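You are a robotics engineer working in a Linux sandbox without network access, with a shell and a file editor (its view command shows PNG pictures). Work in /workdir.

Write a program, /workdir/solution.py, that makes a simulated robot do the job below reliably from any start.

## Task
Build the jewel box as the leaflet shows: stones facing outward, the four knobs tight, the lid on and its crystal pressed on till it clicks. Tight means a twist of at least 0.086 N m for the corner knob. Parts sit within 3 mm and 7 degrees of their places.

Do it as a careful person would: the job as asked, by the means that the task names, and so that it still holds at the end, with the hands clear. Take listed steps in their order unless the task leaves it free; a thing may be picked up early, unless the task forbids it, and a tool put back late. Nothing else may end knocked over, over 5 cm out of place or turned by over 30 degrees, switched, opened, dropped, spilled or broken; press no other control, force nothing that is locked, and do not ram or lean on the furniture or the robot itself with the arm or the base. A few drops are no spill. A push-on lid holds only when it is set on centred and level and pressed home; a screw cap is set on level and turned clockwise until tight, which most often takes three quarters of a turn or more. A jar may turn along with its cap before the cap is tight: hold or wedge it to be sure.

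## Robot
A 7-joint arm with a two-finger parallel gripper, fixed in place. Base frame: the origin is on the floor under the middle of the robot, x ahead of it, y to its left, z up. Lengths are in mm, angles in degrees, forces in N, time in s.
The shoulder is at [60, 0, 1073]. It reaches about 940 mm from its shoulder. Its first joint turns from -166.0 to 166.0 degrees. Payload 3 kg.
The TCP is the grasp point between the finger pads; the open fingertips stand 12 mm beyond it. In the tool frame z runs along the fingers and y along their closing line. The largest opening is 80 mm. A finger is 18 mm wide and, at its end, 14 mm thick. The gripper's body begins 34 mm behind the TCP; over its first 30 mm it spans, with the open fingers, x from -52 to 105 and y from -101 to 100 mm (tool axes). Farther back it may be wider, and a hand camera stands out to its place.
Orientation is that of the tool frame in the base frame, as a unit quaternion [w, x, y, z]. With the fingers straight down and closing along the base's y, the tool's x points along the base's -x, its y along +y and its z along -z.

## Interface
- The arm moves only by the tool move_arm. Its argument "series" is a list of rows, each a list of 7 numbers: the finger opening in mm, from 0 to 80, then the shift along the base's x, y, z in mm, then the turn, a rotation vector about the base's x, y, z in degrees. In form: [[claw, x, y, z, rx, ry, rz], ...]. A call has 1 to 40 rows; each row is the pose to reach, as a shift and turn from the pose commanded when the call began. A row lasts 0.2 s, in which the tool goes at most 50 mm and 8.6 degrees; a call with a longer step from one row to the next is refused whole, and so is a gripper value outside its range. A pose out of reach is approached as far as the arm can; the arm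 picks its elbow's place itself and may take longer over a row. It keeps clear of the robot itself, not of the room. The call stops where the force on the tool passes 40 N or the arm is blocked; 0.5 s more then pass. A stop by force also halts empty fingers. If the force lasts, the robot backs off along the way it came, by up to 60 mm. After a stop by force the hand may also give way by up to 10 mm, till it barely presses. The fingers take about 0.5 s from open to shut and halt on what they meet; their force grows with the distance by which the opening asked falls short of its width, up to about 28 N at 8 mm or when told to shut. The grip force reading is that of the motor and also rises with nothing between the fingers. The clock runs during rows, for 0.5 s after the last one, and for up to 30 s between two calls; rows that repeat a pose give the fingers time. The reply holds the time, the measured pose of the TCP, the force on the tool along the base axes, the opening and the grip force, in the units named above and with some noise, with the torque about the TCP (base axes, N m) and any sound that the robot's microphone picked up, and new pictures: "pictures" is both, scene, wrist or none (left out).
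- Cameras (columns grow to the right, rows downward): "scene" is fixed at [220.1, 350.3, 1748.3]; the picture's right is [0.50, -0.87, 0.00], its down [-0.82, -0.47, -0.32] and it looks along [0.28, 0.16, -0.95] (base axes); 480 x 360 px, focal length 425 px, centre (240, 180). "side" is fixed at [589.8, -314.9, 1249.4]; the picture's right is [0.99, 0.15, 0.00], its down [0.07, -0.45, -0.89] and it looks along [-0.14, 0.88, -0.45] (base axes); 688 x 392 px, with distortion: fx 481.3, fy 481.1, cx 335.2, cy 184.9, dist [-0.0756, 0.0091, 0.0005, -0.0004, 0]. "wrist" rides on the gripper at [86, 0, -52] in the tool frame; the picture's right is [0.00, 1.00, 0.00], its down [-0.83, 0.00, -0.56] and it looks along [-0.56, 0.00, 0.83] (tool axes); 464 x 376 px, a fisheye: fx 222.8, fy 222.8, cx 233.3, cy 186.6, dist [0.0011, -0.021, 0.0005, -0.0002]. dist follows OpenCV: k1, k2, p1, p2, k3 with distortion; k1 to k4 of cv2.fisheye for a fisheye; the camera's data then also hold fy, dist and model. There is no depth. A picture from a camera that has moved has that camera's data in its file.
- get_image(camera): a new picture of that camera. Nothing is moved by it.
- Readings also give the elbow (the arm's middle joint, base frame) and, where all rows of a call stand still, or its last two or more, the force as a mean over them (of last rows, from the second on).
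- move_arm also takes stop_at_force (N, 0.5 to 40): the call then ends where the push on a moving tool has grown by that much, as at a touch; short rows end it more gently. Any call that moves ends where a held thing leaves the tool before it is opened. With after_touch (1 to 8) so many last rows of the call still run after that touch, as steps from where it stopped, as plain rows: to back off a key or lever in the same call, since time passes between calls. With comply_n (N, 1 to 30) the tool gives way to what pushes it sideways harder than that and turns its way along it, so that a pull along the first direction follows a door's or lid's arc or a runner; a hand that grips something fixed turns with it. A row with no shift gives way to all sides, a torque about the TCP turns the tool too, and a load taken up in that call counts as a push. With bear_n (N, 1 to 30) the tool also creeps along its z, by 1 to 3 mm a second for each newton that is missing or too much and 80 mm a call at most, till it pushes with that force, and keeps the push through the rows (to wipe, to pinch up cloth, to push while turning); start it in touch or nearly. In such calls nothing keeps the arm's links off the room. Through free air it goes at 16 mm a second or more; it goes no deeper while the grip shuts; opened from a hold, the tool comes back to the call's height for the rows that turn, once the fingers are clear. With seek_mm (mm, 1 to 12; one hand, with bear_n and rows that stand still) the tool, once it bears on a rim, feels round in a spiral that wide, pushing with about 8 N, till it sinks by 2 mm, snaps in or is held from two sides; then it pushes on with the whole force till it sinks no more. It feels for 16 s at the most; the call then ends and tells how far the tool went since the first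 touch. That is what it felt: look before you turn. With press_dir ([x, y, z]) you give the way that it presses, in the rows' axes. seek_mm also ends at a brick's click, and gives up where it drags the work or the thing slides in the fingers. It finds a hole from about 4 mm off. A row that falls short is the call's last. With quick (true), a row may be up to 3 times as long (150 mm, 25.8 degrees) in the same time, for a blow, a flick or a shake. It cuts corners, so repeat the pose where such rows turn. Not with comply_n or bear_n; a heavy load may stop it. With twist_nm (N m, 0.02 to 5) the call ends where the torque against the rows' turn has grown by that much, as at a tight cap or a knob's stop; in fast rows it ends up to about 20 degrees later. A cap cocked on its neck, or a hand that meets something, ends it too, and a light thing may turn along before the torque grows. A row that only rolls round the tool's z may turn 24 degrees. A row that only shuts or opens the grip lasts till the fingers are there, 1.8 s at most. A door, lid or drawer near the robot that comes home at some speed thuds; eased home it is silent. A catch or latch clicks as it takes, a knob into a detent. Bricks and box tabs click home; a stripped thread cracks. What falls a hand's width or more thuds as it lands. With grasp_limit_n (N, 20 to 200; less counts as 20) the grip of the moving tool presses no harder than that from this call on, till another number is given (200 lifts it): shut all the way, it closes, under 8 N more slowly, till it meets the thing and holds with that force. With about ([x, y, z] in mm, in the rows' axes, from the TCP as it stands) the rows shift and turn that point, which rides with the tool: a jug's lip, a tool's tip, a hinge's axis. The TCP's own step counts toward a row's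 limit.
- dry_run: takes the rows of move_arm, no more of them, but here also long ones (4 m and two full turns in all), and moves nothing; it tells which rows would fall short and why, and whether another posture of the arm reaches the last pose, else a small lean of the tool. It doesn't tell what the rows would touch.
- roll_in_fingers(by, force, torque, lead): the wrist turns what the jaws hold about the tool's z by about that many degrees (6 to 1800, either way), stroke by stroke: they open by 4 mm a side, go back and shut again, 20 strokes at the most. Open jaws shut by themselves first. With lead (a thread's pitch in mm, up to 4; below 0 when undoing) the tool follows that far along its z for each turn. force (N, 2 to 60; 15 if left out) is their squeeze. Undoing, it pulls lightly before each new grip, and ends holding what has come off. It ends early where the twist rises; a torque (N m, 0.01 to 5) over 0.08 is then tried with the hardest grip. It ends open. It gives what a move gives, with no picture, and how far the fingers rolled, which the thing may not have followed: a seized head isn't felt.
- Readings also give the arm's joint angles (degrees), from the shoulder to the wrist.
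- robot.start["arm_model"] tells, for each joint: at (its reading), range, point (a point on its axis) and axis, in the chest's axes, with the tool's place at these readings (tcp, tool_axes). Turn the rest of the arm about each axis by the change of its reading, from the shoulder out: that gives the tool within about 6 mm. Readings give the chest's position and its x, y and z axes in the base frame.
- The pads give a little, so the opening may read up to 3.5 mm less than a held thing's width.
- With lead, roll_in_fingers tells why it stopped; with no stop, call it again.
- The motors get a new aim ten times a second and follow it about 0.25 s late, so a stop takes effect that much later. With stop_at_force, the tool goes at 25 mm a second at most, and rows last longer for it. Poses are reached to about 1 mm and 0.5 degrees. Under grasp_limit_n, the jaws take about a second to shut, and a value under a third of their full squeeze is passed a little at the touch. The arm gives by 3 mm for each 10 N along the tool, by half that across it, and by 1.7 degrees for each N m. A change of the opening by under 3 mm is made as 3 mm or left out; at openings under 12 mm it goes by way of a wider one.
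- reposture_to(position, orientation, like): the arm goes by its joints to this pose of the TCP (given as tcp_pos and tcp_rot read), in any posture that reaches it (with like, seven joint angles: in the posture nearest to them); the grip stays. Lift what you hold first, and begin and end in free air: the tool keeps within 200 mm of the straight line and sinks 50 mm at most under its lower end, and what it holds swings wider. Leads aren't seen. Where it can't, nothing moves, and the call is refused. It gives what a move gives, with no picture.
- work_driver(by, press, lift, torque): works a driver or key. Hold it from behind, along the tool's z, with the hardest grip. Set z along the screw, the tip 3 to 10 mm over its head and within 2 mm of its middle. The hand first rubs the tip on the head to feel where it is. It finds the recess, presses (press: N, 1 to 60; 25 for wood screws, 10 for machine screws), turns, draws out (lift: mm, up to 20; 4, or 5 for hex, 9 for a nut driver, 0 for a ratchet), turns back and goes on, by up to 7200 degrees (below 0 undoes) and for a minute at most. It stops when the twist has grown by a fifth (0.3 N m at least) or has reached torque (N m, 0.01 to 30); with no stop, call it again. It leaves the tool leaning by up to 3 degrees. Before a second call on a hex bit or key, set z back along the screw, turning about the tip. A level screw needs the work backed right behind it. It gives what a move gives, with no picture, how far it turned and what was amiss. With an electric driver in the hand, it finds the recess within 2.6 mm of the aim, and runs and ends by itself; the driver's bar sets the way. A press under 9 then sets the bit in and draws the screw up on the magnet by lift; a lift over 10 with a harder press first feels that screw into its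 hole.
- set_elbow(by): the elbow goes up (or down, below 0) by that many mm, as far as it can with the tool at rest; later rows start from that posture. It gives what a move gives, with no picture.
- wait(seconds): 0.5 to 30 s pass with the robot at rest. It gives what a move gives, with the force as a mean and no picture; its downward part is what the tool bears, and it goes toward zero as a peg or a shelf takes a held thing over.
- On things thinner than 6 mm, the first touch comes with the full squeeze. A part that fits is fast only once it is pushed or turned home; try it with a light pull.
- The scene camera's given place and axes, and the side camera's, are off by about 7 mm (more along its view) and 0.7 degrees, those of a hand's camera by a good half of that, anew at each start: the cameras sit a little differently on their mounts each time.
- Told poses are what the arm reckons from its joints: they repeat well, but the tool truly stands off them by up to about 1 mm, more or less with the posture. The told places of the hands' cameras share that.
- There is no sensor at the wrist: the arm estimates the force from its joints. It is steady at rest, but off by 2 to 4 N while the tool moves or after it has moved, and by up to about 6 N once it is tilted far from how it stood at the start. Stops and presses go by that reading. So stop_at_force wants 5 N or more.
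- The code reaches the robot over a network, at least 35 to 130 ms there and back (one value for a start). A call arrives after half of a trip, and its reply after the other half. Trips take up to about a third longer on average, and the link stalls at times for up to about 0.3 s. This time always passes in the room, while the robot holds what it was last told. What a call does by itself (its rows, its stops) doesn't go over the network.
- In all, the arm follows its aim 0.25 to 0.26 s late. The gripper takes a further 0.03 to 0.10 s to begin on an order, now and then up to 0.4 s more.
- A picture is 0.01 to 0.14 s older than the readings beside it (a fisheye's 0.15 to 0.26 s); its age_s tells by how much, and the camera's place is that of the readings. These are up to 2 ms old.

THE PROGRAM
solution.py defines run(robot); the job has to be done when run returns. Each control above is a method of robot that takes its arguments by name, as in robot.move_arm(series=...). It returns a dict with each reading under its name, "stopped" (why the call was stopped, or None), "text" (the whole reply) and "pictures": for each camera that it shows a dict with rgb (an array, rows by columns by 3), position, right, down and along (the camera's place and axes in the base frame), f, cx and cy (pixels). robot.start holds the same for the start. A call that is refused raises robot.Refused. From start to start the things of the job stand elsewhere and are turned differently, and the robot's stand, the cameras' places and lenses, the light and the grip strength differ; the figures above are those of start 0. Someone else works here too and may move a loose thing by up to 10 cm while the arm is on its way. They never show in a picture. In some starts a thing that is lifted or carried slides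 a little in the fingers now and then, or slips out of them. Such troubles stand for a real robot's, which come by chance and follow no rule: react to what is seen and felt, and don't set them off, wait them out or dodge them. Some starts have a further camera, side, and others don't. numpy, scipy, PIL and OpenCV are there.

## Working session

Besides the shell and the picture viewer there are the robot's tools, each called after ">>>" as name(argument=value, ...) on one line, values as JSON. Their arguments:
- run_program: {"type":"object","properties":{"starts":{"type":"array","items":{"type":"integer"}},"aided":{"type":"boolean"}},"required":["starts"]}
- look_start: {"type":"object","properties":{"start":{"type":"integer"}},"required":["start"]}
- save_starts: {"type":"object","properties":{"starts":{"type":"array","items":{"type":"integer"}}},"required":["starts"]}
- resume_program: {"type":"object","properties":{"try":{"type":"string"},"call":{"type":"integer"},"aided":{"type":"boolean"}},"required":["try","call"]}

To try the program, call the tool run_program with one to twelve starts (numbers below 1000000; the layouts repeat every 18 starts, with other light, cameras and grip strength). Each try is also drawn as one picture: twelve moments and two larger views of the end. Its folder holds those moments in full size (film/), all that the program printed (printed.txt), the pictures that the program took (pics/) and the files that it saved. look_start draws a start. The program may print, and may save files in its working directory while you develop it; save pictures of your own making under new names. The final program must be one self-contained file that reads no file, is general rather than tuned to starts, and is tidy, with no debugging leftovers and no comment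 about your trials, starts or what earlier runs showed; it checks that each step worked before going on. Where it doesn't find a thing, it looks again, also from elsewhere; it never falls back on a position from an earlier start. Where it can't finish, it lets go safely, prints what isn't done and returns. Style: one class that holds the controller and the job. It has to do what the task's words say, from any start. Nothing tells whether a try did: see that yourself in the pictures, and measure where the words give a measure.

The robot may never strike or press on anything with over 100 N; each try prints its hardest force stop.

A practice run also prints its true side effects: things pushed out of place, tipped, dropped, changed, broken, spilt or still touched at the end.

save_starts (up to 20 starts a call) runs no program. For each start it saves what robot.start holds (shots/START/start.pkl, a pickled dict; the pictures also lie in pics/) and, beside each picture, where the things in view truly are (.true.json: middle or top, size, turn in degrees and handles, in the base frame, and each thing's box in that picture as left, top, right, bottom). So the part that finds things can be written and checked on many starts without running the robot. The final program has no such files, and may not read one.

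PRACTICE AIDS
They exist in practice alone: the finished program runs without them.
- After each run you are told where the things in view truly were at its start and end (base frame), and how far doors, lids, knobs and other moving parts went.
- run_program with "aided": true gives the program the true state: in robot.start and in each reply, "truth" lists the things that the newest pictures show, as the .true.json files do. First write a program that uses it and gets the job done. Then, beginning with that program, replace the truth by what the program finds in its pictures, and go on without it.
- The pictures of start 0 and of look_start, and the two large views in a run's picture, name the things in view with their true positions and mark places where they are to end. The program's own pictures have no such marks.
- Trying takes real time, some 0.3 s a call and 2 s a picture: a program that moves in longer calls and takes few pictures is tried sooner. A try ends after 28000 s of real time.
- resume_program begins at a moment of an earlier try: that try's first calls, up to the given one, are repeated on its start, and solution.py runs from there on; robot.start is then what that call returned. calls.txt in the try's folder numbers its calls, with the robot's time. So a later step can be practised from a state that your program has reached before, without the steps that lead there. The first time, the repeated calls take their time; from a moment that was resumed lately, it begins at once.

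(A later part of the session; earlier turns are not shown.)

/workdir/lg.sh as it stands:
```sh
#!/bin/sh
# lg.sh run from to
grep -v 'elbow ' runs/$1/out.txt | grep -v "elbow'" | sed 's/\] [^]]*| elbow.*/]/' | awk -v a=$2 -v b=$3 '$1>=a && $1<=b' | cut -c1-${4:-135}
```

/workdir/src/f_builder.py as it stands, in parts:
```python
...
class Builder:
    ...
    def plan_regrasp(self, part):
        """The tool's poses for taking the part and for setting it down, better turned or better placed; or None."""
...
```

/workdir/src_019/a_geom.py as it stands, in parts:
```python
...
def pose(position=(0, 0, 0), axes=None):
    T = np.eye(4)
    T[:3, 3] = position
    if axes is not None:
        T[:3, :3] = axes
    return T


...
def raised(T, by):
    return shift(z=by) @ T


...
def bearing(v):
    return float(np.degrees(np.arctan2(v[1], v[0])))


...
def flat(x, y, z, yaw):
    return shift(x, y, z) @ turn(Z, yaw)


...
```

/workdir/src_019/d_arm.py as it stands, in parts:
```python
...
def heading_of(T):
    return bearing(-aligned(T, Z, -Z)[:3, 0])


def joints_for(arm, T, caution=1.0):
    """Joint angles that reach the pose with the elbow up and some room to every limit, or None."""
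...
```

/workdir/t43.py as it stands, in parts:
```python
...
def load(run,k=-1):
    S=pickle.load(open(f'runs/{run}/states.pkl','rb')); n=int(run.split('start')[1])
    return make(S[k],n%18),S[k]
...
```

```bash
cd /workdir; for r in runs/022_start36*; do echo $r $(grep -c 'elbow ' $r/out.txt) $(grep "elbow " $r/out.txt | grep -v "elbow'" | awk '{gsub(/[\[\]]/," "); if ($6>45||$6<-45) n++} END{print n+0}'); done; awk '$2>=190 && $2<=290' runs/022_start3611/calls.txt | tr '\n' ';' | cut -c1-2500; cat src/b_shapes.py | sed -n 1,229p
```

```text
runs/022_start3602 43 20
runs/022_start3605 27 17
runs/022_start3607 13 1
runs/022_start3608 21 5
runs/022_start3609 18 0
runs/022_start3610 16 0
runs/022_start3611 22 18
runs/022_start3613 22 2
runs/022_start3614 14 0
runs/022_start3616 12 2
59 192.0 s move_arm;60 193.1 s move_arm;61 195.3 s move_arm;62 196.2 s set_elbow;63 200.9 s move_arm;64 202.4 s move_arm;65 203.7 s move_arm;66 208.3 s move_arm;67 209.9 s move_arm;68 211.1 s move_arm;69 212.8 s move_arm;70 213.9 s set_elbow;71 217.9 s move_arm;72 218.9 s set_elbow;73 223.4 s move_arm;74 224.2 s move_arm;75 225.7 s set_elbow;76 229.7 s move_arm;77 231.0 s set_elbow;78 235.0 s move_arm;79 235.9 s set_elbow;80 240.4 s move_arm;81 243.2 s move_arm;82 245.0 s set_elbow;83 249.6 s move_arm;84 250.5 s move_arm;85 253.5 s move_arm;86 254.7 s move_arm;87 256.8 s move_arm;88 257.9 s set_elbow;89 262.2 s move_arm;90 263.5 s move_arm;91 268.1 s move_arm;92 269.6 s move_arm;93 270.8 s move_arm;94 272.5 s move_arm;95 273.7 s set_elbow;96 277.8 s move_arm;97 278.6 s set_elbow;98 283.2 s move_arm;99 284.0 s move_arm;100 285.6 s set_elbow;101 287.0 s move_arm;102 289.0 s move_arm;


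# ---------------------------------------------------------------- shapes

def spaced(start, end, step):
    return np.linspace(start, end, 2 + int(np.linalg.norm(end - start) / step))


def lattice(*values):
    return np.stack(np.meshgrid(*values, indexing="ij"), -1).reshape(-1, len(values)).astype(float)


def corners(x, y, z):
    """Corners of a box; each argument is a (low, high) range or a width about zero."""
    return lattice(*(s if isinstance(s, tuple) else (-s / 2, s / 2) for s in (x, y, z)))


def lathe(profile, sides=16, at=(0, 0)):
    angles = np.arange(sides) * 2 * np.pi / sides
    return np.array([(at[0] + r * np.cos(a), at[1] + r * np.sin(a), z) for r, z in profile for a in angles])


def rectangle(x, y, at=(0, 0)):
    return np.array([(-x, -y), (x, -y), (x, y), (-x, y)]) / 2 + at


def solid(points, colour, outlined=True):
    """A convex body with its face planes and, for each edge, the two ends and the two face normals."""
    hull = ConvexHull(points)
    edges = []
    for i, neighbours in enumerate(hull.neighbors):
        for k, j in enumerate(neighbours):
            a, b = hull.equations[i, :3], hull.equations[j, :3]
            if i < j and a @ b < 0.9999:
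                edges.append([*points[np.delete(hull.simplices[i], k)], a, b])
    body = Record(points=points[hull.vertices], planes=np.unique(hull.equations.round(5), axis=0),
                  edges=np.array(edges), colour=colour, outlined=outlined)
    body.wire = np.unique(np.round([p for a, b, _, _ in edges for p in spaced(a, b, 6)], 1), axis=0)
    inner = lattice(*(spaced(low, high, 8) for low, high in zip(points.min(0), points.max(0))))
    body.cloud = np.vstack([body.wire, inner[depth_inside(body, inner) > -0.1]])
    return body


def rim(polygon, z, up=1, hole=False):
    """Edges round a flat face at height z (up is -1 for an underside), or round a hole in it."""
    edges = []
    for a, b in zip(polygon, np.roll(polygon, -1, axis=0)):
        wall = unit([b[1] - a[1], a[0] - b[0], 0]) * (-1 if hole else 1)
        edges.append([(*a, z), (*b, z), Z * up, wall])
    return np.array(edges, float)


def shape(solids, lines=(), step=2.5):
    """Bodies, plus points along their edges and along further (edges, colour) lines, for fitting."""
    samples, colours = [], []
    for edges, colour in [(s.edges, s.colour) for s in solids if s.outlined] + list(lines):
        for a, b, n1, n2 in edges:
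            count = max(1, round(np.linalg.norm(b - a) / step))
            for t in (np.arange(count) + 0.5) / count:
                samples.append([a + (b - a) * t, unit(b - a), n1, n2])
                colours.append(colour)
    samples = np.array(samples).reshape(-1, 4, 3)
    points = np.vstack([s.points for s in solids])
    low, high = points.min(0), points.max(0)
    return Record(solids=solids, at=samples[:, 0], along=samples[:, 1], n1=samples[:, 2], n2=samples[:, 3],
                  colours=np.array(colours, int), points=points, middle=(low + high) / 2, size=high - low,
                  radius=np.linalg.norm(high - low) / 2, cloud=np.vstack([s.cloud for s in solids]))


def depth_inside(body, points):
    """How far each point lies inside a convex body; below zero outside."""
    return -(points @ body.planes[:, :3].T + body.planes[:, 3]).max(1)


def blocks(body, points, eye):
    """Which of the sight lines from the points to the eye pass through the body."""
    start = points @ body.planes[:, :3].T + body.planes[:, 3] + 0.15
    rate = (body.planes[:, :3] @ eye + body.planes[:, 3] + 0.15) - start
    rate = np.where(np.abs(rate) < 1e-9, 1e-9, rate)
    cross = -start / rate
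    enter = np.where(rate < 0, cross, 0).max(1)
    leave = np.where(rate > 0, cross, 1).min(1)
    return enter < leave


GOLD, TEAL, PINK, PURPLE, WHITE, FELT = range(6)
RODS = [(56, 41), (-56, 41), (-56, -41), (56, -41)]
FLOOR, ROD_TOP, POST_HEIGHT, FRAME_HEIGHT = 16.5, 86.0, 56.0, 6.0
FRAME_TOP = FLOOR + POST_HEIGHT + FRAME_HEIGHT
MAT_SIZE, MAT_THICKNESS = np.array([727.0, 290.0]), 8.0
RACKS = [("long panel", -164.5, -100, 50), ("long panel", -164.5, -10, 50), ("long divider", -164.5, 80, 53),
         ("short divider", -299.5, -100, 38), ("short panel", -299.5, -10, 35), ("short panel", -299.5, 80, 35)]


def base_shape():
    bodies = [solid(corners(142, 112, (0, FLOOR)), WHITE)]
    for x, y in RODS:
        span = [tuple(sorted(np.sign(c) * np.array([2.75, p]))) for c, p in zip((x, y), (44, 37.5))]
        bodies.append(solid(corners(*span, (FLOOR, FLOOR + 6)), PINK))
        bodies.append(solid(lathe([(2.5, FLOOR + 8), (2.5, ROD_TOP - 1), (1.5, ROD_TOP)], 8, (x, y)), GOLD))
    return shape(bodies, step=4)


def frame_shape():
    bars = [corners(132, (y - 9.75, y + 9.75), (0, FRAME_HEIGHT)) for y in (-41.25, 41.25)]
    bars += [corners((x - 9.75, x + 9.75), 102, (0, FRAME_HEIGHT)) for x in (-56.25, 56.25)]
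    lines = [rim(lathe([(3.5, 0)], 8, at)[:, :2], FRAME_HEIGHT, 1, True) for at in RODS]
    for z, up in ((FRAME_HEIGHT, 1), (0, -1)):
        lines += [rim(rectangle(132, 102), z, up), rim(rectangle(93, 63), z, up, True)]
    return shape([solid(bar, GOLD, False) for bar in bars], [(line, GOLD) for line in lines], 3.5)


def post_shape():
    """The grooves are in the faces toward +x and +y."""
    ends = [(rim(rectangle(8.8, 8.8), z, up, True), GOLD) for z, up in ((POST_HEIGHT, 1), (0, -1))]
    return shape([solid(corners(20, 20, (0, POST_HEIGHT)), GOLD)], ends, 2)


def plate_shape(length, thickness, height, colour):
    """A panel or divider; a panel's stones face toward -y."""
    points = np.vstack([corners(length, thickness, (2.5, height)), corners(length - 4, 2, (0, 1))])
    return shape([solid(points, colour)])


def gem_shape(profile, colour):
    """A knob or the crystal: a faceted barrel on a gold collar."""
    radius, collar = profile[0]
    return shape([solid(lathe(profile, 12), colour), solid(lathe([(radius, 0), (radius, collar)], 12), GOLD)], step=2)


def lid_shape(low=4.0, high=8.0, boss=21.0, cut=4.0, radius=8.8):
    plate = np.vstack([corners(100, 70 - 2 * cut, (low, high)), corners(100 - 2 * cut, 70, (low, high))])
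    return shape([solid(plate, PURPLE), solid(corners(90, 60, (0, low)), PURPLE, False),
                  solid(lathe([(radius, high), (radius, boss)]), GOLD), solid(lathe([(2, boss), (2, 28)], 8), GOLD)])


def mat_shape():
    """The kit's mat, from the middle of its top, with its racks, pegs and bars."""
    fittings = [lathe([(3.5, 0), (3.5, 12)], 6, (121, y)) for y in (80, 19, -42, -103)]
    for at in [(181, y) for y in (80, 19, -42, -103)] + [(271, -72)]:
        fittings.append(lathe([(6, 0), (6, 3), (1.5, 9)], 6, at))
    fittings += [corners((x - 4, x + 4), (10, 129), (0, 12)) for x in (259, 319)]
    for _, x, y, half in RACKS:
        fittings += [corners((x + end - 6, x + end + 6), (y - 9, y + 9), (0, 13)) for end in (1 - half, half - 1)]
    bodies = [solid(corners(*MAT_SIZE, (-MAT_THICKNESS, 0)), FELT, False)]
    bodies[0].cloud = bodies[0].wire
    bodies += [solid(points, WHITE, False) for points in fittings]
    return shape(bodies, [(rim(rectangle(*(MAT_SIZE - 8)), 0), FELT)], 12)


def leaflet_shape():
    """The sheet, from the middle of its foot, and the side walls of the wedge that it lies on."""
    walls = [np.array([(x + inset, y, z) for inset in (-3, 3) for y, z in ((0, 0), (305, 0), (76, -132))]) for x in (-209, 209)]
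    return shape([solid(points, WHITE) for points in (corners(424, (0, 312), (-10, 3)), *walls)], step=50)


def hand_boxes(opening):
    """The hand as (low corner, high corner) boxes in the tool's axes."""
    half = opening / 2
    finger = [((-9, half, -7), (9, half + 14, 12)), ((-11, half + 8, -20), (11, half + 20, -5)),
              ((-11, half + 10, -34), (11, half + 28, -18))]
    other = [((a[0], -b[1], a[2]), (b[0], -a[1], b[2])) for a, b in finger]
    body = [((-22, -101, -50), (22, 101, -34)), ((-32, -101, -105), (32, 101, -50)),
            ((-52, -18, -105), (-22, 18, -42)), ((-55, -55, -300), (55, 55, -100)),
            ((30, -16, -105), (85, 16, -62)), ((82, -16, -90), (109, 16, -47))]
    return np.array(finger + other + body, float)


@functools.lru_cache
def hand_shape(opening):
    """What the wrist camera sees of the hand."""
    bodies = [corners((-22, 22), 202, (-100, -34))]
    for side in (1, -1):
        half = side * opening / 2
        bodies.append(corners(18, (half, half + side * 14), (-7, 11.5)))
        bodies.append(np.vstack([corners(19, (half + side * 9, half + side * 16), (-7, -6)),
                                 corners(22, (half + side * 14, half + side * 28), (-36, -22))]))
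    return shape([solid(points, FELT, False) for points in bodies], [(rim(rectangle(1, 1), 0), FELT)])


SHAPES = {
    "mat": mat_shape(), "leaflet": leaflet_shape(),
    "base": base_shape(), "frame": frame_shape(), "post": post_shape(), "lid": lid_shape(),
    "long panel": plate_shape(99, 4, 55, PURPLE), "short panel": plate_shape(69, 4, 55, PURPLE),
    "long divider": plate_shape(105, 3, 44, PINK), "short divider": plate_shape(75, 3, 44, PINK),
    "knob": gem_shape([(7.5, 3), (9.4, 5.5), (9.4, 14.5), (7.5, 18), (4, 20)], TEAL),
    "crystal": gem_shape([(8.5, 3), (11, 6.5), (11, 15), (8.5, 19), (4.5, 21.5)], PINK)}

GEMS = ("knob", "crystal")
PLATES = ("long panel", "short panel", "long divider", "short divider")


def make_thing(kind, T):
    """A part; once it is mounted, seat is its pose on the base and fast tells that it holds there."""
    return Record(kind=kind, shape=SHAPES[kind], pose=T, seat=None, fast=False, snags=0, turned=0, base=None)


@functools.lru_cache(maxsize=2)
def joined_shape(seats):
    bodies = [solid(apply(np.reshape(seat, (4, 4)), body.points), body.colour, body.outlined)
              for kind, seat in seats for body in SHAPES[kind].solids]
    return shape(SHAPES["base"].solids + bodies, step=4)


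def joined(base, parts):
    """The base and the parts mounted on it as one thing."""
    return Record(shape=joined_shape(tuple((part.kind, tuple(part.seat.flat)) for part in parts)), pose=base.pose)


def middle(thing):
    return apply(thing.pose, thing.shape.middle)


def top_of(thing):
    return apply(thing.pose, thing.shape.points)[:, 2].max()


def tilt(thing):
    return angle_between(thing.pose[:3, 2], Z)


def racks_for(kind, mat):
    return [mat.pose @ shift(x, y) for holds, x, y, _ in RACKS if holds == kind]


def ground(mat, points):
    """The height of the mat or the table under each point."""
    on_mat = (np.abs(apply(inverse(mat.pose), points)[..., :2]) < MAT_SIZE / 2).all(-1)
    return mat.pose[2, 3] - MAT_THICKNESS * ~on_mat
```

```bash
cd /workdir; sh lg.sh 022_start3602 0 5000 200 | grep -v -E '^ *[0-9]+ (pre|shut|base|plan 0)' | cut -c1-210 | tail -110
```

```text
 682 seen frame True 0.91 moved 1 at [528.4 272.3 762.3] tilt 0 
 698 grip 0.00 0.95 0.95 
 704 lower 0.24 [-0.4 -0.4 -0.1] [0.6 0.6 4.2] 
 715 verify 0.88 [-0.4 -0.2  1.  -0.1  0.1 -0.2] 
 715 == knob:11 t 967 
 727 seen knob True 0.85 moved 2 at [144.5 380.6 758.3] tilt 0 
 727 plan 3.71 
 746 grip 0.00 0.77 0.77 
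 750 lower 6.21 [0.4 0.2 0.1] [1.9 0.8 1.8] 
 765 roll 150.00 None 846.60  
 826 roll 1000.00 None 844.40  
 901 roll 1007.00 the twist at the wrist rose to the torque asked for 842.60  
 913 roll 12.00 the twist at the wrist rose to the torque asked for 842.70  
 920 probe 0.32 
 929 verify 0.65 [ 0.9 -1.5  0.3  0.2  0.1  0.2] 
 929 == knob:12 t 1416 
 943 seen knob True 0.76 moved 1 at [472.1 462.  748.7] tilt 90 
 943 regrasp 27.38 90.00 [0. 0.] 7 
 978 seen knob True 0.80 moved 1 at [107.  488.  756.7] tilt 90 
 978 regrasp 13.88 90.00 [47. 29.] 0 
1020 seen knob True 0.81 moved 2 at [491.8 153.6 758.1] tilt 0 
1020 plan 3.01 
1040 grip 0.00 0.75 0.75 
1044 lower 6.39 [ 0.7 -0.   0.3] [2.2 2.6 1.1] 
1052 roll 150.00 None 846.80  
1112 roll 1000.00 None 845.20  
1186 roll 1007.00 the twist at the wrist rose to the torque asked for 842.50  
1197 roll 2.00 the twist at the wrist rose to the torque asked for 842.50  
1204 probe 0.17 
1211 verify 0.71 [ 1.3  1.5 -0.6 -0.1  0.1  0.1] 
1211 == knob:13 t 1853 
1223 seen knob True 0.75 moved 2 at [255.1 208.1 748.9] tilt 90 
1223 regrasp 32.85 90.00 [14. 14.] 4 
1258 seen knob True 0.80 moved 1 at [318.7 150.9 749.1] tilt 90 
1258 regrasp 33.44 90.00 [14. 14.] 7 
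1303 seen knob True 0.80 moved 1 at [107.9 487.8 757.5] tilt 90 
1303 regrasp 14.57 90.00 [29. 47.] 0 
1345 seen knob True 0.83 moved 4 at [106.6 491.5 758.1] tilt 0 
1345 plan 2.78 
1356 grip 0.00 0.63 0.63 
1356 FINDBASE 
1385 grip 0.00 0.63 0.63 
1390 lower 6.08 [-0.3 -0.6  0.2] [2.1 0.7 2.3] 
1405 roll 150.00 None 846.00  
1464 roll 980.00 None 843.10  
1539 roll 1007.00 the twist at the wrist rose to the torque asked for 840.80  
1550 roll 8.00 the twist at the wrist rose to the torque asked for 840.80  
1557 probe 0.31 
1565 verify 0.76 [-0.3 -0.5  1.1  0.1 -0.2 -0. ] 
1565 == knob:14 t 2355 
1577 seen knob True 0.80 moved 1 at [491.3 154.7 757.2] tilt 90 
1577 regrasp 14.80 90.00 [47. 29.] 0 
1617 seen knob True 0.81 moved 3 at [493.5 153.8 758.2] tilt 0 
1617 plan 2.99 
1634 grip 0.00 0.79 0.79 
1639 lower 6.63 [-0.1 -0.8  0.1] [2.9 0.5 2.6] 
1646 roll 150.00 None 847.40  
1708 roll 1010.00 None 844.70  
1767 roll 900.00 None 843.60  
1789 roll 112.00 the twist at the wrist rose to the torque asked for 843.60  
1800 roll 2.00 the twist at the wrist rose to the torque asked for 843.50  
1807 probe 0.32 
1815 verify 0.65 [ 0.2 -0.8  0.5  0.1 -0.   0.2] 
1815 == lid:15 t 2854 
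1827 seen lid True 0.89 moved 1 at [213.  324.1 761.3] tilt 0 
1827 plan 4.93 
1845 grip 0.00 0.60 0.60 
1851 grip 15.00 0.64 0.70 
1851 lower -12.20 [-0.5 -0.   0.2] [2.1 1.1 2.7] 
1851 SETBACK the lid does not go into its place [323.2 472.1 847.6] [ 38.6  21.5  21.4 128.9 -14.9  31.9  -2.4] 9.1] | joints allow a turn about the tool's z of: [170.0, -230.0] | chest position: [-0.
1865 == lid:15 t 2908 
1871 seen lid True 0.83 moved 15 at [214.1 324.3 761.3] tilt 0 
1871 plan 4.90 
1889 grip 0.00 0.61 0.61 
1895 grip 16.00 0.58 0.61 
1895 lower 3.80 [ 0.1 -0.1 -0.4] [2.  1.9 0.9] 
1900 grip 0.00 0.61 0.61 
1900 lower 3.60 [0.7 0.6 0.2] [4.4 0.  1.1] 
1905 lower 1.90 [-1.1 -1.6  0.2] [1.1 0.3 0.1] 
1916 verify 0.76 [-0.3  0.1  0.5 -0.1  0.1  0.2] 
1916 == crystal:16 t 2970 
1952 seen crystal True 0.83 moved 4 at [245.9 410.4 759.3] tilt 0 
1952 plan inf 
1952 regrasp 6.30 0.00 [14. 14.] 0 
1952 SETBACK the place is out of reach [245.5 411.1 887.1] [ 34.4   3.4  30.9 146.7  -3.9  30.5  68.1] 83.9] | joints allow a turn about the tool's z of: [50.0, -310.0] | chest position: [-0.1, 0.1, 1
1963 == crystal:16 t 3007 
1976 seen crystal True 0.85 moved 0 at [246.1 410.4 759. ] tilt 0 
1976 plan inf 
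1976 regrasp 6.34 0.00 [14. 14.] 0 
1976 SETBACK the place is out of reach [246.2 410.7 860. ] [  16.6   10.7   46.4  146.5  -17.5   27.  -162.4] 73.0] | joints allow a turn about the tool's z of: [290.0, -80.0] | chest position: [-0.1,
1986 == crystal:16 t 3028 
1999 seen crystal True 0.84 moved 0 at [246.1 410.5 759.1] tilt 0 
1999 plan inf 
1999 regrasp 6.32 0.00 [14. 14.] 0 
1999 SETBACK the place is out of reach [246.4 409.8 890. ] [ 24.6   3.3  40.5 146.8  -4.5  30.9  68. ] 85.1] | joints allow a turn about the tool's z of: [50.0, -310.0] | chest position: [-0.1, 0.1, 1
2010 == crystal:16 t 3049 
2023 seen crystal True 0.84 moved 1 at [246.1 410.6 758.6] tilt 0 
2023 plan inf 
2023 regrasp 6.68 0.00 [14. 14.] 0 
2023 SETBACK the place is out of reach [245.6 410.6 859.5] [  -1.7   17.7   62.9  145.4  -33.1   30.4 -151. ] 63.1] | joints allow a turn about the tool's z of: [290.0, -80.0] | chest position: [-0.1,
2033 == crystal:16 t 3070 
2047 seen crystal True 0.85 moved 1 at [246.2 410.4 759.2] tilt 0 
2047 plan inf 
2047 regrasp 6.32 0.00 [14. 14.] 0 
2047 SETBACK the place is out of reach [246.5 411.  889.3] [-29.4 -24.4  99.  144.3  40.2  38.8  36.5] 54.8] | joints allow a turn about the tool's z of: [10.0, -270.0] | chest position: [-0.1, 0.1, 1
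2057 == crystal:16 t 3091 
2071 seen crystal True 0.85 moved 0 at [246.1 410.3 758.9] tilt 0 
2071 plan inf 
2071 regrasp 6.35 0.00 [14. 14.] 0 
2071 SETBACK the place is out of reach [245.8 409.9 860. ] [ -14.1   31.6   73.8  143.4  -52.1   39.4 -138.9] 29.8] | joints allow a turn about the tool's z of: [290.0, -80.0] | chest position: [-0.1,
```

```bash
cd /workdir; for r in runs/01[6-9]_start* runs/02*_start*; do [ -f $r/out.txt ] && awk -v r=$r '$2=="=="{step=$3} $2=="grip" && $3>0 && $5-$4>0.039 && step !~ /long|short/ {print r, step, $0; p=1; next} p&&$2=="lower"{print "     ->", $1,$2,$3; p=0}' $r/out.txt; done | cut -c1-100; cat > t50.py <<'E'
from t43 import *
b,s=load('022_start3602')
c=[p for p in b.loose if p.kind=='crystal'][0]
c.pose=flat(246.1,410.4,c.pose[2,3],bearing(c.pose[:3,0]))
T,U=b.plan_regrasp(c)
for h in (0,10,20,30,40,50,70,100):
    print(h,joints_for(b.arm,raised(T,h)),joints_for(b.arm,raised(T,h),0))
print(heading_of(T))
E
python t50.py
```

```text
runs/019_start1801 post:0  110 grip 18.00 0.55 0.83 
     -> 117 lower 2.23
runs/022_start3602 lid:15 1851 grip 15.00 0.64 0.70 
     -> 1851 lower -12.20
runs/022_start3613 lid:15 1915 grip 16.00 0.57 0.64 
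     -> 1915 lower -12.10
0 [ 71.12  25.94   0.   150.47  20.14 -10.57  -4.92] [ 71.12  25.94   0.   150.47  20.14 -10.57  -4.92]
10 [ 71.99  24.     0.   150.83  24.46  -9.14  -8.43] [ 71.99  24.     0.   150.83  24.46  -9.14  -8.43]
20 [ 74.08  22.32   0.   150.31  35.37  -7.38 -17.36] [ 74.08  22.32   0.   150.31  35.37  -7.38 -17.36]
30 None None
40 [ 55.79  18.45   0.   147.58 -60.68  -0.01  60.69] [ 55.79  18.45   0.   147.58 -60.68  -0.01  60.69]
50 [ 56.96  16.12   0.   149.75 -51.02   0.32  52.17] [ 56.96  16.12   0.   149.75 -51.02   0.32  52.17]
70 [ 59.86  11.64   0.   152.99 -33.53   1.72  37.47] [ 59.86  11.64   0.   152.99 -33.53   1.72  37.47]
100 [ 63.06   5.46   0.   155.14 -17.46   5.78  24.44] [ 63.06   5.46   0.   155.14 -17.46   5.78  24.44]
55.7873297532213
```

```bash
cd /workdir; sh lg.sh 022_start3602 520 682 260 | cut -c1-260; echo ------; grep -n -B12 -A25 'does not sit' runs/022_start3605/out.txt | grep -v "elbow" | cut -c1-200; grep -B8 -A12 '!! ' runs/022_start3605/out.txt | grep -v "elbow" | cut -c1-230 | tail -70
```

```text
 522 grip 8.00 0.92 0.92 
 522 base 0.55 0.50 0.41 [-0.7  0.  -0. ] 
 530 lower 0.70 [ 0.   0.4 -0.1] [1.3 0.4 2.6] 
 541 base 0.59 0.50 0.43 [ 0.2 -0.2 -0.1] 
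 550 probe 0.38 
 550 == short divider:9 t 796 
 565 seen short divider True 0.89 moved 1 at [-12.5 559.2 769.3] tilt 0 
 565 plan 6.06 
 572 pre 0.63 1.00 [ 0.7 -0.4 -0.1] 
 576 shut 3.10 3 -0.23 
 577 !! stopped in row 7: the held thing left the tool; the commanded pose is now the measured one None [  4.1 542.5 852.8] [2.4 2.2 0.6] [ 97.6  22.3  -0.4 122.1  -8.5  43.7 -32.1] [] 
 577 SETBACK the short divider slipped out of the fingers [  4.1 542.5 852.8] [ 97.6  22.3  -0.4 122.1  -8.5  43.7 -32.1] , -210.0] | chest position: [-0.1, 0.1, 1073.1] | chest axes: [[1.0, 0.0, 0.0], [0.0, 1.0, 0.0], [0.0, 0.0, 1.0]] | stopped in row 7: the 
 580 == short divider:9 t 826 
 594 seen short divider True 0.89 moved 9 at [ -8.8 555.8 777.2] tilt 12 
 594 plan 6.08 
 601 pre 0.66 1.00 [ 1.1 -0.9 -0.2] 
 604 !! stopped in row 1: the force on the tool passed its limit at 40 N (the readings are from after the stop); the commanded pose is now the measured one None [  5.4 542.2 796.3] [3.4 1.6 1.8] [103.6  33.3  -4.5 113.4 -13.9  51.8 -26. ] [] 
 604 SETBACK the arm stopped on its way: stopped in row 1: the force on the tool passed its limit at 40 N (the readings are from after the stop); the commanded pose is now the measured one [  5.4 542.2 796.3] [103.6  33.3  -4.5 113.4 -13.9  51.8 -26. ] 0.0, 0.
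 608 == short divider:9 t 852 
 621 seen short divider True 0.89 moved 0 at [ -9.  555.9 776.9] tilt 12 
 621 plan 6.08 
 628 pre 0.62 1.00 [ 1.1 -0.8 -0.1] 
 632 shut 3.10 3 0.10 
 640 grip 21.00 0.88 0.94 
 640 base 0.55 0.50 0.31 [ 0.3  0.2 -0.1] 
 648 lower 1.06 [-0.3  0.1  0.1] [3.1 1.4 2.2] 
 658 base 0.55 0.48 0.39 [ 0.4 -0.2  0.2] 
 668 probe 0.32 
 668 == frame:10 t 919 
 682 seen frame True 0.91 moved 1 at [528.4 272.3 762.3] tilt 0 
 682 plan 0.20 
------
200-1263 !! the jaws are shut, and hold nothing None [269.3 479.3 846.6] [2.6 0.8 1.7] [ 74.5  18.1  -7.7 132.7   5.3  29.7  10.2] [] 
201-1263 roll 0.00 the jaws are shut, and hold nothing 846.60 thud 
202-1266 !! the jaws are shut, and hold nothing None [269.3 479.3 846.6] [2.8 1.  1.7] [ 74.5  18.1  -7.7 132.7   5.3  29.7  10.2] [] 
203-1266 roll 0.00 the jaws are shut, and hold nothing 846.60 thud 
204-1268 !! the jaws are shut, and hold nothing None [269.3 479.3 846.6] [2.6 0.9 1.8] [ 74.5  18.1  -7.7 132.7   5.3  29.7  10.2] [] 
205-1268 roll 0.00 the jaws are shut, and hold nothing 846.60 thud 
206-1270 !! the jaws are shut, and hold nothing None [269.3 479.3 846.6] [2.7 0.9 1.6] [ 74.5  18.1  -7.7 132.7   5.3  29.7  10.2] [] 
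207-1270 roll 0.00 the jaws are shut, and hold nothing 846.60 thud 
208-1279 base 0.69 0.62 0.41 [-0.3  0.1 -0.1] 
209-1279 verify 0.00 [-0.7 -0.6  0.2  0.  -0.1 -0. ] 
210-1294 base 0.65 0.56 0.42 [-0.3 -0.1  0.1] 
211-1294 verify 0.00 [-0.5  0.5  1.1 -0.   0.1  0. ] 
213-1297 == knob:13 t 2088 
214-1307 seen knob True 0.59 moved 85 at [260.3 507.9 758. ] tilt 150 
215-1307 regrasp 40.79 150.00 [27. 27.] 1 
216-1317 !! stopped in row 16: the force on the tool passed its limit at 41 N (the readings are from after the stop); the commanded pose is now the measured one None [260.5 509.3 829.8] [ 0.2 -0.5 -0.
217-1317 SETBACK the arm stopped on its way: stopped in row 16: the force on the tool passed its limit at 41 N (the readings are from after the stop); the commanded pose is now the measured one [260.5
218-1319 == knob:13 t 2115 
219-1335 seen knob True 0.61 moved 1 at [261.5 507.1 758.4] tilt 150 
220-1335 regrasp 42.73 150.00 [27. 27.] 2 
221-1349 pre 0.00 0.00 [0. 0. 0.] 
222-1353 shut 18.20 20.60 0.35 
223-1376 seen knob True 0.59 moved 1 at [121.8 493.9 758. ] tilt 150 
224-1376 regrasp 7.08 150.00 [47. 18.] 0 
225-1385 pre 0.66 1.00 [0.3 0.3 1.7] 
226-1389 shut 17.90 18.80 -0.14 
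229-1416 seen knob True 0.69 moved 2 at [122.4 495.2 757. ] tilt 90 
230-1416 regrasp 17.14 90.00 [38. 29.] 0 
231-1423 pre 0.75 1.00 [-0.3 -0.1 -0.2] 
232-1427 shut 17.90 18.80 0.83 
235-1452 seen knob True 0.74 moved 5 at [127.1 491.4 757.7] tilt 0 
236-1452 plan 2.78 
237-1458 pre 0.73 1.00 [-0.2  0.1 -0.3] 
 317 seen post True 0.67 moved 0 at [452.5 147.3 757.5] tilt 90 
 317 regrasp 3.55 90.00 [14. 76.] 0 
 321 pre 0.91 1.00 [ 0.2  0.4 -0.1] 
 324 shut 20.10 20.00 -0.30 
 352 seen post True 0.69 moved 0 at [465.9 118.  775.5] tilt 0 
 352 plan 1.49 
 358 pre 0.92 1.00 [0.2 0.2 0.6] 
 362 shut 20.10 20 0.12 
 369 !! stopped in row 20: the held thing left the tool; the commanded pose is now the measured one thud [373.  326.6 903.9] [ 0.  -0.3  0.2] [  30.7    0.6   15.4  146.5   -0.4   32.8 -126.9] [] 
 369 SETBACK the post slipped out of the fingers [373.  326.6 903.9] [  30.7    0.6   15.4  146.5   -0.4   32.8 -126.9] st position: [0.1, -0.0, 1073.0] | chest axes: [[1.0, 0.0, 0.0], [0.0, 1.0, 0.0], [0.0, 0.0, 1.0]] | heard: th
 372 == post:3 t 573 
 384 seen post True 0.70 moved 1 at [373.2 326.9 775.5] tilt 0 
 384 plan 0.20 
 389 pre 0.80 1.00 [0.3 0.1 0.1] 
 394 shut 20.10 20 -0.08 
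 398 grip 0.00 0.86 0.86 
 398 base 0.85 0.74 0.53 [ 0.6  0.1 -0.2] 
 406 lower 0.21 [ 0.2  0.  -0.1] [-0.4 -1.6  2.3] 
 417 base 0.82 0.68 0.50 [ 0.3 -0.1  0.1] 
 417 verify 0.60 [ 0.1 -0.1  0.7  0.3  0.1 -0.5] 
 417 == long panel:4 t 628 
--
1222 plan 3.04 
1227 pre 0.62 1.00 [-0.1 -0.1 -0.4] 
1231 shut 17.90 18.60 -0.28 
1236 grip 0.00 0.76 0.76 
1236 base 0.69 0.66 0.48 [ 0.4 -0.3  0.2] 
1241 lower 5.57 [-0.5 -0.9  0.3] [ 0.8 -1.9 -1.1] 
1259 !! the grip shut on nothing thud [269.3 479.2 846.6] [2.7 0.8 1.8] [ 74.5  18.1  -7.7 132.7   5.3  29.7  10.2] [] 
1259 roll 110.00 the grip shut on nothing 846.60 thud 
1261 !! the jaws are shut, and hold nothing None [269.3 479.3 846.6] [2.7 0.9 1.8] [ 74.5  18.1  -7.7 132.7   5.3  29.7  10.2] [] 
1261 roll 0.00 the jaws are shut, and hold nothing 846.60 thud 
1263 !! the jaws are shut, and hold nothing None [269.3 479.3 846.6] [2.6 0.8 1.7] [ 74.5  18.1  -7.7 132.7   5.3  29.7  10.2] [] 
1263 roll 0.00 the jaws are shut, and hold nothing 846.60 thud 
1266 !! the jaws are shut, and hold nothing None [269.3 479.3 846.6] [2.8 1.  1.7] [ 74.5  18.1  -7.7 132.7   5.3  29.7  10.2] [] 
1266 roll 0.00 the jaws are shut, and hold nothing 846.60 thud 
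1268 !! the jaws are shut, and hold nothing None [269.3 479.3 846.6] [2.6 0.9 1.8] [ 74.5  18.1  -7.7 132.7   5.3  29.7  10.2] [] 
1268 roll 0.00 the jaws are shut, and hold nothing 846.60 thud 
1270 !! the jaws are shut, and hold nothing None [269.3 479.3 846.6] [2.7 0.9 1.6] [ 74.5  18.1  -7.7 132.7   5.3  29.7  10.2] [] 
1270 roll 0.00 the jaws are shut, and hold nothing 846.60 thud 
1279 base 0.69 0.62 0.41 [-0.3  0.1 -0.1] 
1279 verify 0.00 [-0.7 -0.6  0.2  0.  -0.1 -0. ] 
1294 base 0.65 0.56 0.42 [-0.3 -0.1  0.1] 
1294 verify 0.00 [-0.5  0.5  1.1 -0.   0.1  0. ] 
1297 == knob:13 t 2088 
1307 seen knob True 0.59 moved 85 at [260.3 507.9 758. ] tilt 150 
1307 regrasp 40.79 150.00 [27. 27.] 1 
1317 !! stopped in row 16: the force on the tool passed its limit at 41 N (the readings are from after the stop); the commanded pose is now the measured one None [260.5 509.3 829.8] [ 0.2 -0.5 -0.1] [ 84.8  29.  -12.  116.1 -16.9 
1317 SETBACK the arm stopped on its way: stopped in row 16: the force on the tool passed its limit at 41 N (the readings are from after the stop); the commanded pose is now the measured one [260.5 509.3 829.8] [ 84.8  29.  -12.  1
1319 == knob:13 t 2115 
1335 seen knob True 0.61 moved 1 at [261.5 507.1 758.4] tilt 150 
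1335 regrasp 42.73 150.00 [27. 27.] 2 
1349 pre 0.00 0.00 [0. 0. 0.] 
1353 shut 18.20 20.60 0.35 
1376 seen knob True 0.59 moved 1 at [121.8 493.9 758. ] tilt 150 
1376 regrasp 7.08 150.00 [47. 18.] 0 
1385 pre 0.66 1.00 [0.3 0.3 1.7] 
1389 shut 17.90 18.80 -0.14 
--
1923 pre 0.85 1.00 [-0.   0.3 -0.3] 
1927 shut 20.50 21.30 -0.59 
1933 grip 0.00 0.77 0.77 
1933 base 0.84 0.72 0.92 [ 0.4 -1.1  0. ] 
1938 lower 0.91 [ 0.3  0.2 -0.2] [ 0.8 -0.9  1.9] 
1940 !! None snap [335.7 464.3 856.9] [-2.3 -7.2 30.2] [ -81.7  -23.9  142.3  128.5   25.7   34.7 -105.5] [] 
1940 press -0.49 snap 
1953 base 0.81 0.66 0.62 [ 0.   0.1 -0.1] 
1953 verify 0.79 [ 0.8  0.7  0.  -0.   0.1 -0.4] 
```

```bash
cd /workdir; sh lg.sh 022_start3614 0 760 160 | grep -v -E '^ *[0-9]+ (plan 0|grip 0)' | cut -c1-130; ls runs/022_start3614; cat runs/022_start3614/printed.txt | tail -30 | cut -c1-400
```

```text
  48 seen base True 0.77 moved 2 at [335.4 569.5 797.5] tilt 0 
  48 mount [-4.3 -6.9 -0.3 -0.1 -0.1  0.4] base at [340.1 571.7 790.7] tilt 0 parts 18 t 144 
  48 == post:0 t 145 
  83 seen post True 0.82 moved 0 at [293.8 458.1 775.7] tilt 0 
  91 pre 0.83 1.00 [ 0.4  0.2 -0.9] 
  95 shut 19.90 20 -0.06 
 102 base 0.92 0.77 0.55 [-0.2 -0.3  0.3] 
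 110 lower 0.49 [-0.1  0.2 -0. ] [-0.1  0.8  1.4] 
 122 base 0.87 0.70 0.55 [ 0.   0.2 -0.1] 
 122 verify 0.48 [ 0.4 -0.3  1.6  0.1 -0.1 -0.4] 
 122 == post:1 t 222 
 133 seen post True 0.84 moved 1 at [462.9 481.1 775.7] tilt 0 
 137 pre 0.93 1.00 [-0.5  0.4  1. ] 
 141 shut 19.90 20 0.04 
 146 base 0.85 0.72 0.63 [ 0.5  0.4 -0.1] 
 154 lower 0.77 [ 0.1 -0.1  0.1] [0.9 1.5 0.6] 
 165 base 0.85 0.70 0.53 [0.1 0.1 0. ] 
 165 verify 0.71 [-0.2  0.3  1.3  0.3  0.6  0.9] 
 165 == post:2 t 290 
 177 seen post True 0.81 moved 1 at [442.9 384.2 775.7] tilt 0 
 180 pre 0.91 1.00 [-0.8  0.1  1.5] 
 184 shut 19.90 20 -0.26 
 189 base 0.93 0.76 0.55 [ 0.4 -0.5 -0.1] 
 197 lower 0.52 [-0.1  0.1 -0.2] [1.6 3.5 1. ] 
 209 base 0.83 0.69 0.52 [-0.   0.1 -0. ] 
 209 verify 0.68 [-0.3  0.7  1.4  0.2  0.1 -0.9] 
 209 == post:3 t 353 
 221 seen post True 0.79 moved 0 at [256.9 257.8 749.7] tilt 90 
 221 regrasp 31.90 90.00 [14. 14.] 11 
 229 pre 0.82 1.00 [0.7 0.6 0.6] 
 233 shut 19.90 20.00 0.12 
 258 seen post True 0.79 moved 0 at [422.6 307.4 757.7] tilt 90 
 258 regrasp 5.86 90.00 [14. 76.] 0 
 265 pre 0.81 1.00 [0.4 0.9 0. ] 
 269 shut 19.90 20.00 -0.18 
 294 seen post True 0.75 moved 1 at [507.8 236.6 775.7] tilt 0 
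 297 pre 0.84 1.00 [-0.7  0.1  0.3] 
 302 shut 19.90 20 -0.06 
 307 base 0.86 0.74 0.53 [ 0.1 -0.1  0. ] 
 315 lower 0.33 [ 0.2  0.4 -0. ] [-0.5  1.   0. ] 
 326 base 0.81 0.68 0.44 [-0.1 -0.   0.1] 
 326 verify 0.67 [ 0.3  0.2  1.5  0.2 -0.  -0.3] 
 326 == long panel:4 t 502 
 337 seen long panel True 0.89 moved 0 at [161.4 611.3 775.2] tilt 0 
 343 pre 0.65 1.00 [ 1.  -0.6 -0. ] 
 347 shut 3.90 4 0.34 
 352 grip 4.00 0.58 0.61 
 352 base 0.86 0.74 0.45 [-0.2  0.  -0.1] 
 360 lower 0.42 [0.3 0.  0.2] [-0.5  0.1  0.2] 
 371 base 0.77 0.65 0.45 [-0.1  0.1 -0.1] 
 380 probe 0.22 
 380 == long panel:5 t 588 
 394 seen long panel True 0.85 moved 1 at [ 97.3 547.5 775.2] tilt 0 
 394 plan 2.30 
 399 pre 0.59 1.00 [ 1.4 -0.4 -0.5] 
 403 shut 3.90 4 -0.16 
 412 grip 21.00 0.35 0.49 
 412 base 0.71 0.63 0.43 [-0.1  0.  -0.4] 
 418 lower 17.18 [-0.2  0.5 -0.2] [1.6 0.5 0.5] 
 422 lower 16.98 [-0.4 -0.5  0.1] [0.8 0.4 0.8] 
 426 lower 16.98 [ 0.9  0.7 -0. ] [-0.6 -1.9  0.9] 
 430 lower 16.98 [-0.5  1.  -0. ] [ 0.7  0.4 -0.1] 
 433 lower 17.68 [-0.4 -0.8  0.2] [-1.5  2.2 -1.6] 
 437 lower 17.18 [-1.2  0.3 -0.3] [-0.5  2.4 -1.5] 
 441 lower 17.18 [0.6 0.  0.2] [-2.6  3.7 -1.2] 
 445 lower 17.38 [ 1.6  1.8 -0.3] [-2.6  1.  -1.4] 
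 448 lower 17.48 [-0.3 -1.4  0.2] [-2.   3.5 -0.7] 
 467 seek None 
 468 lower 17.38 [ 0.3 -0.8 -0.8] [-0.5  2.9  1.1] 
 480 base 0.67 0.56 0.48 [ 0.6 -0.1 -0.2] 
 493 probe 0.38 
 493 == short panel:6 t 870 
 504 base 0.73 0.62 0.47 [ 0.3 -0.1 -0.1] 
 504 base 0.73 0.61 0.47 [ 0. -0. -0.] 
 516 seen short panel True 0.84 moved 3 at [130.6 770.6 775.2] tilt 0 
 516 plan 1.53 
 520 pre 0.55 1.00 [ 0.8 -1.  -0.3] 
 524 shut 3.90 4 0.04 
 531 grip 16.00 0.41 0.57 
 531 base 0.68 0.60 0.49 [-0.2  0.2  0.2] 
 536 lower 14.91 [-0.6 -0.   0.2] [-1.5  1.2 -0.3] 
 540 lower 15.11 [-0.9  0.7  0.2] [-2.   1.6 -1.2] 
 544 lower 14.81 [ 0.9 -0.6 -0.4] [-0.3  1.8 -1.6] 
 548 lower 15.01 [1.2 0.8 0.2] [-0.5  1.6  0. ] 
 551 lower 14.71 [-0.5 -0.3 -0.1] [0.9 2.4 1.1] 
 555 lower 15.01 [-0.5  1.6 -0. ] [ 1.2 -0.2  0.8] 
 559 lower 15.01 [ 0.7 -1.5 -0. ] [ 1.5  1.6 -0.5] 
 562 lower 14.81 [ 1.4 -0.2  0. ] [-0.4 -0.1  0.8] 
 566 lower 14.71 [-1.6  0.6  0. ] [2.  0.7 0.1] 
 577 !! stopped in row 3: it sank and bears again, or is held from two sides; the commanded pose is now the measured one None [382
 577 seek stopped in row 3: it sank and bears again, or is held from two sides; the commanded pose is now the measured one 
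 578 lower 14.71 [-1.1  2.  -0.4] [-0.7  0.6 -1.8] 
 589 base 0.64 0.52 0.46 [-0.  -0.3 -0. ] 
 600 probe 0.26 
 600 == short panel:7 t 1080 
 612 base 0.67 0.55 0.46 [-0.1 -0.2 -0.1] 
 612 base 0.67 0.55 0.45 [-0. -0. -0.] 
 624 seen short panel True 0.84 moved 1 at [ 66.1 707.1 775.2] tilt 0 
 632 pre 0.54 1.00 [ 1.1 -0.8  0.2] 
 636 shut 3.90 4 0.34 
 642 grip 4.00 0.45 0.47 
 642 base 0.61 0.55 0.37 [-0.7  0.6 -0.5] 
 650 lower 0.59 [-0.2 -0.1  0.1] [-1.8  1.4  0.2] 
 660 base 0.59 0.49 0.44 [ 0.3 -0.2  0.3] 
 670 probe 0.34 
 670 == long divider:8 t 1148 
 681 seen long divider True 0.87 moved 1 at [225.1 674.8 769.7] tilt 0 
 686 pre 0.72 1.00 [ 0.6 -0.6 -0.2] 
 690 shut 3.10 3 0.04 
 694 grip 2.00 0.92 0.93 
 694 base 0.54 0.48 0.42 [-0.1  0.1 -0.1] 
 702 lower 0.40 [0.3 0.2 0.1] [0.2 1.  0.5] 
 713 base 0.59 0.52 0.44 [ 0.1 -0.2  0. ] 
 722 probe 0.10 
 722 == short divider:9 t 1210 
 738 seen short divider True 0.89 moved 3 at [  2.4 643.7 769.7] tilt 0 
 738 plan 6.05 
 744 pre 0.75 1.00 [ 0.5 -0.7 -0. ] 
 748 shut 3.10 3 -0.01 
 755 grip 3.00 0.96 0.96 
 755 base 0.58 0.51 0.45 [-0.1  0.1  0.1] 
calls.txt
film
film.png
log.pkl
out.txt
pics
printed.txt
solution.py
states.pkl
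The jewel box is built.
time 1827.4 3304
```

```bash
cd /workdir; for r in runs/01[6-9]_start* runs/02*_start*; do [ -f $r/out.txt ] && awk -v r=$r '$2=="=="{step=$3} step ~ /lid/ && $2=="plan"{printf "%s plan %s:", r,$3} step ~ /lid/ && $2=="lower"{printf " %s",$3} step ~ /lid/ && $2=="verify"{print " | ",$3,$4,$5,$6,$7,$8,$9,$10}' $r/out.txt; done | cut -c1-150; echo; for r in runs/019_start* runs/022*_start*; do [ -f $r/out.txt ] && awk -v r=$r '$2=="=="{step=$3" "$4; n=0} $2=="lower"{n++; if(n==1) g=$3; if (n==2) print r, step, g, $3}' $r/out.txt; done
```

```text
runs/016_start1 plan 6.72: -0.50 |  True 0.87 [ 0.4 -0.2 -0.1 -0.2 -0.2
runs/017_start13 plan 6.45:runs/017_start13 plan 6.44: 0.30 |  True 0.77 [ 0.2 0.3 0.5 -0. -0.2
runs/017_start16 plan 5.75: -0.69 |  True 0.90 [ 0.2 0.8 -0. -0. -0.4
runs/017_start17 plan 7.19: -0.37 |  True 0.82 [ 0. 0.6 0. -0.1 -0.4
runs/018_start10 plan 5.55:runs/018_start10 plan 5.55: -0.79 |  0.85 [ 0.4 0.7 0.3 -0.4 -0.8 -0.1]
runs/018_start12 plan 5.55: 2.10 |  0.87 [ 0.3 0.6 0.3 -0.1 -0.2 -0.2]
runs/018_start14 plan 5.55: -0.30 |  0.82 [ 0.5 0.3 0.8 0.2 -0.8 -0.
runs/018_start2 plan 6.93: -0.69 |  0.70 [ 0.6 -0.6 0.6 -0.2 0.2 -0.1]
runs/018_start4 plan 6.08: 5.21 -0.09 |  0.75 [ 1.2 -1. 0.7 -0.3 -0.3 -0.6]
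runs/018_start6 plan 6.02: -0.50 |  0.81 [ 0.1 -0.5 0.2 -0.3 0.1 -0.1]
runs/018_start7 plan 5.55: -0.45 |  0.76 [-0.3 0.5 0.4 -0. -0.1 0. ]
runs/018_start9 plan 5.77: -0.80 |  0.80 [-0.2 0.1 -0.1 -0.4 -0.8 0.1] 
runs/019_start1800 plan 5.55:runs/019_start1800 plan 5.55: -0.69 |  0.82 [ 0. -0.1 0.4 -0.1 -0.3 -0.1]
runs/019_start1801 plan 6.73: -0.79 |  0.82 [ 0.3 0.6 0.3 0. -0.2 0.2]
runs/019_start1803 plan 5.87: -0.59 |  0.70 [ 0.6 0.3 0.6 0.3 -0.4 -0.4]
runs/019_start1808 plan inf:runs/019_start1808 plan inf:runs/019_start1808 plan inf:runs/019_start1808 plan inf:runs/019_start1808 plan inf:runs/019_s
runs/019_start1815 plan 5.55: -0.70 |  0.82 [-0. 0.9 0.2 0. -0.4 0.1] 
runs/019_start1817 plan 7.20: 0.68 |  0.74 [-0.4 -0.1 0.5 -0.3 0.2 -0.1] 
runs/022_start3602 plan 4.93: -12.20runs/022_start3602 plan 4.90: 3.80 3.60 1.90 |  0.76 [-0.3 0.1 0.5 -0.1 0.1 0.2] 
runs/022_start3605 plan 4.28: -0.49 |  0.81 [-0.3 0.1 -0.3 0.2 -0.4 0.3] 
runs/022_start3607 plan 3.55: 0.13 |  0.78 [ 0.2 0.1 0.2 -0.1 -0.4 -0.2]
runs/022_start3608 plan 8.44: -0.88 |  0.82 [-0.3 0.2 0.4 0. -0.3 -0.2] 
runs/022_start3609 plan 3.76: -0.70 |  0.76 [ 0.1 0.5 -0.6 -0.2 -0.4 -0.3]
runs/022_start3610 plan 3.55: -0.30 |  0.82 [-0.3 0.2 0.2 -0.2 -0.5 0.4] 
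runs/022_start3613 plan 4.47: 4.00 3.80 -12.10runs/022_start3613 plan 4.47: -0.20 |  0.74 [ 0.1 0.2 0.6 0.2 -0.2 -0.2]
runs/022_start3614 plan 3.93: -0.80 |  0.78 [-0.1 0. 0.4 -0.2 0. -0.3] 
runs/022_start3616 plan 3.72: -0.60 |  0.81 [-0.2 -0.2 0.6 -0.5 0.3 0. ]

runs/019_start1808 knob:12 t 8.80 6.00
runs/019_start1811 post:2 t 4.59 -0.51
runs/019_start1811 long panel:4 55.53 45.64
runs/019_start1811 long panel:4 55.53 46.02
runs/019_start1811 long divider:8 3.50 -0.39
runs/019_start1811 short divider:9 20.24 -0.47
runs/019_start1811 frame:10 t 6.17 0.28
runs/019_start1811 lid:15 t 3.88 -0.92
runs/022_start3602 lid:15 t 3.80 3.60
runs/022_start3607 short panel:7 0.41 1.23
runs/022_start3608 crystal:16 t 6.15 7.05
runs/022_start3613 knob:12 t 8.49 8.49
runs/022_start3613 lid:15 t 4.00 3.80
runs/022_start3614 long panel:5 17.18 16.98
runs/022_start3614 short panel:6 14.91 15.11
runs/022_start3614 knob:13 t 8.52 6.22
```

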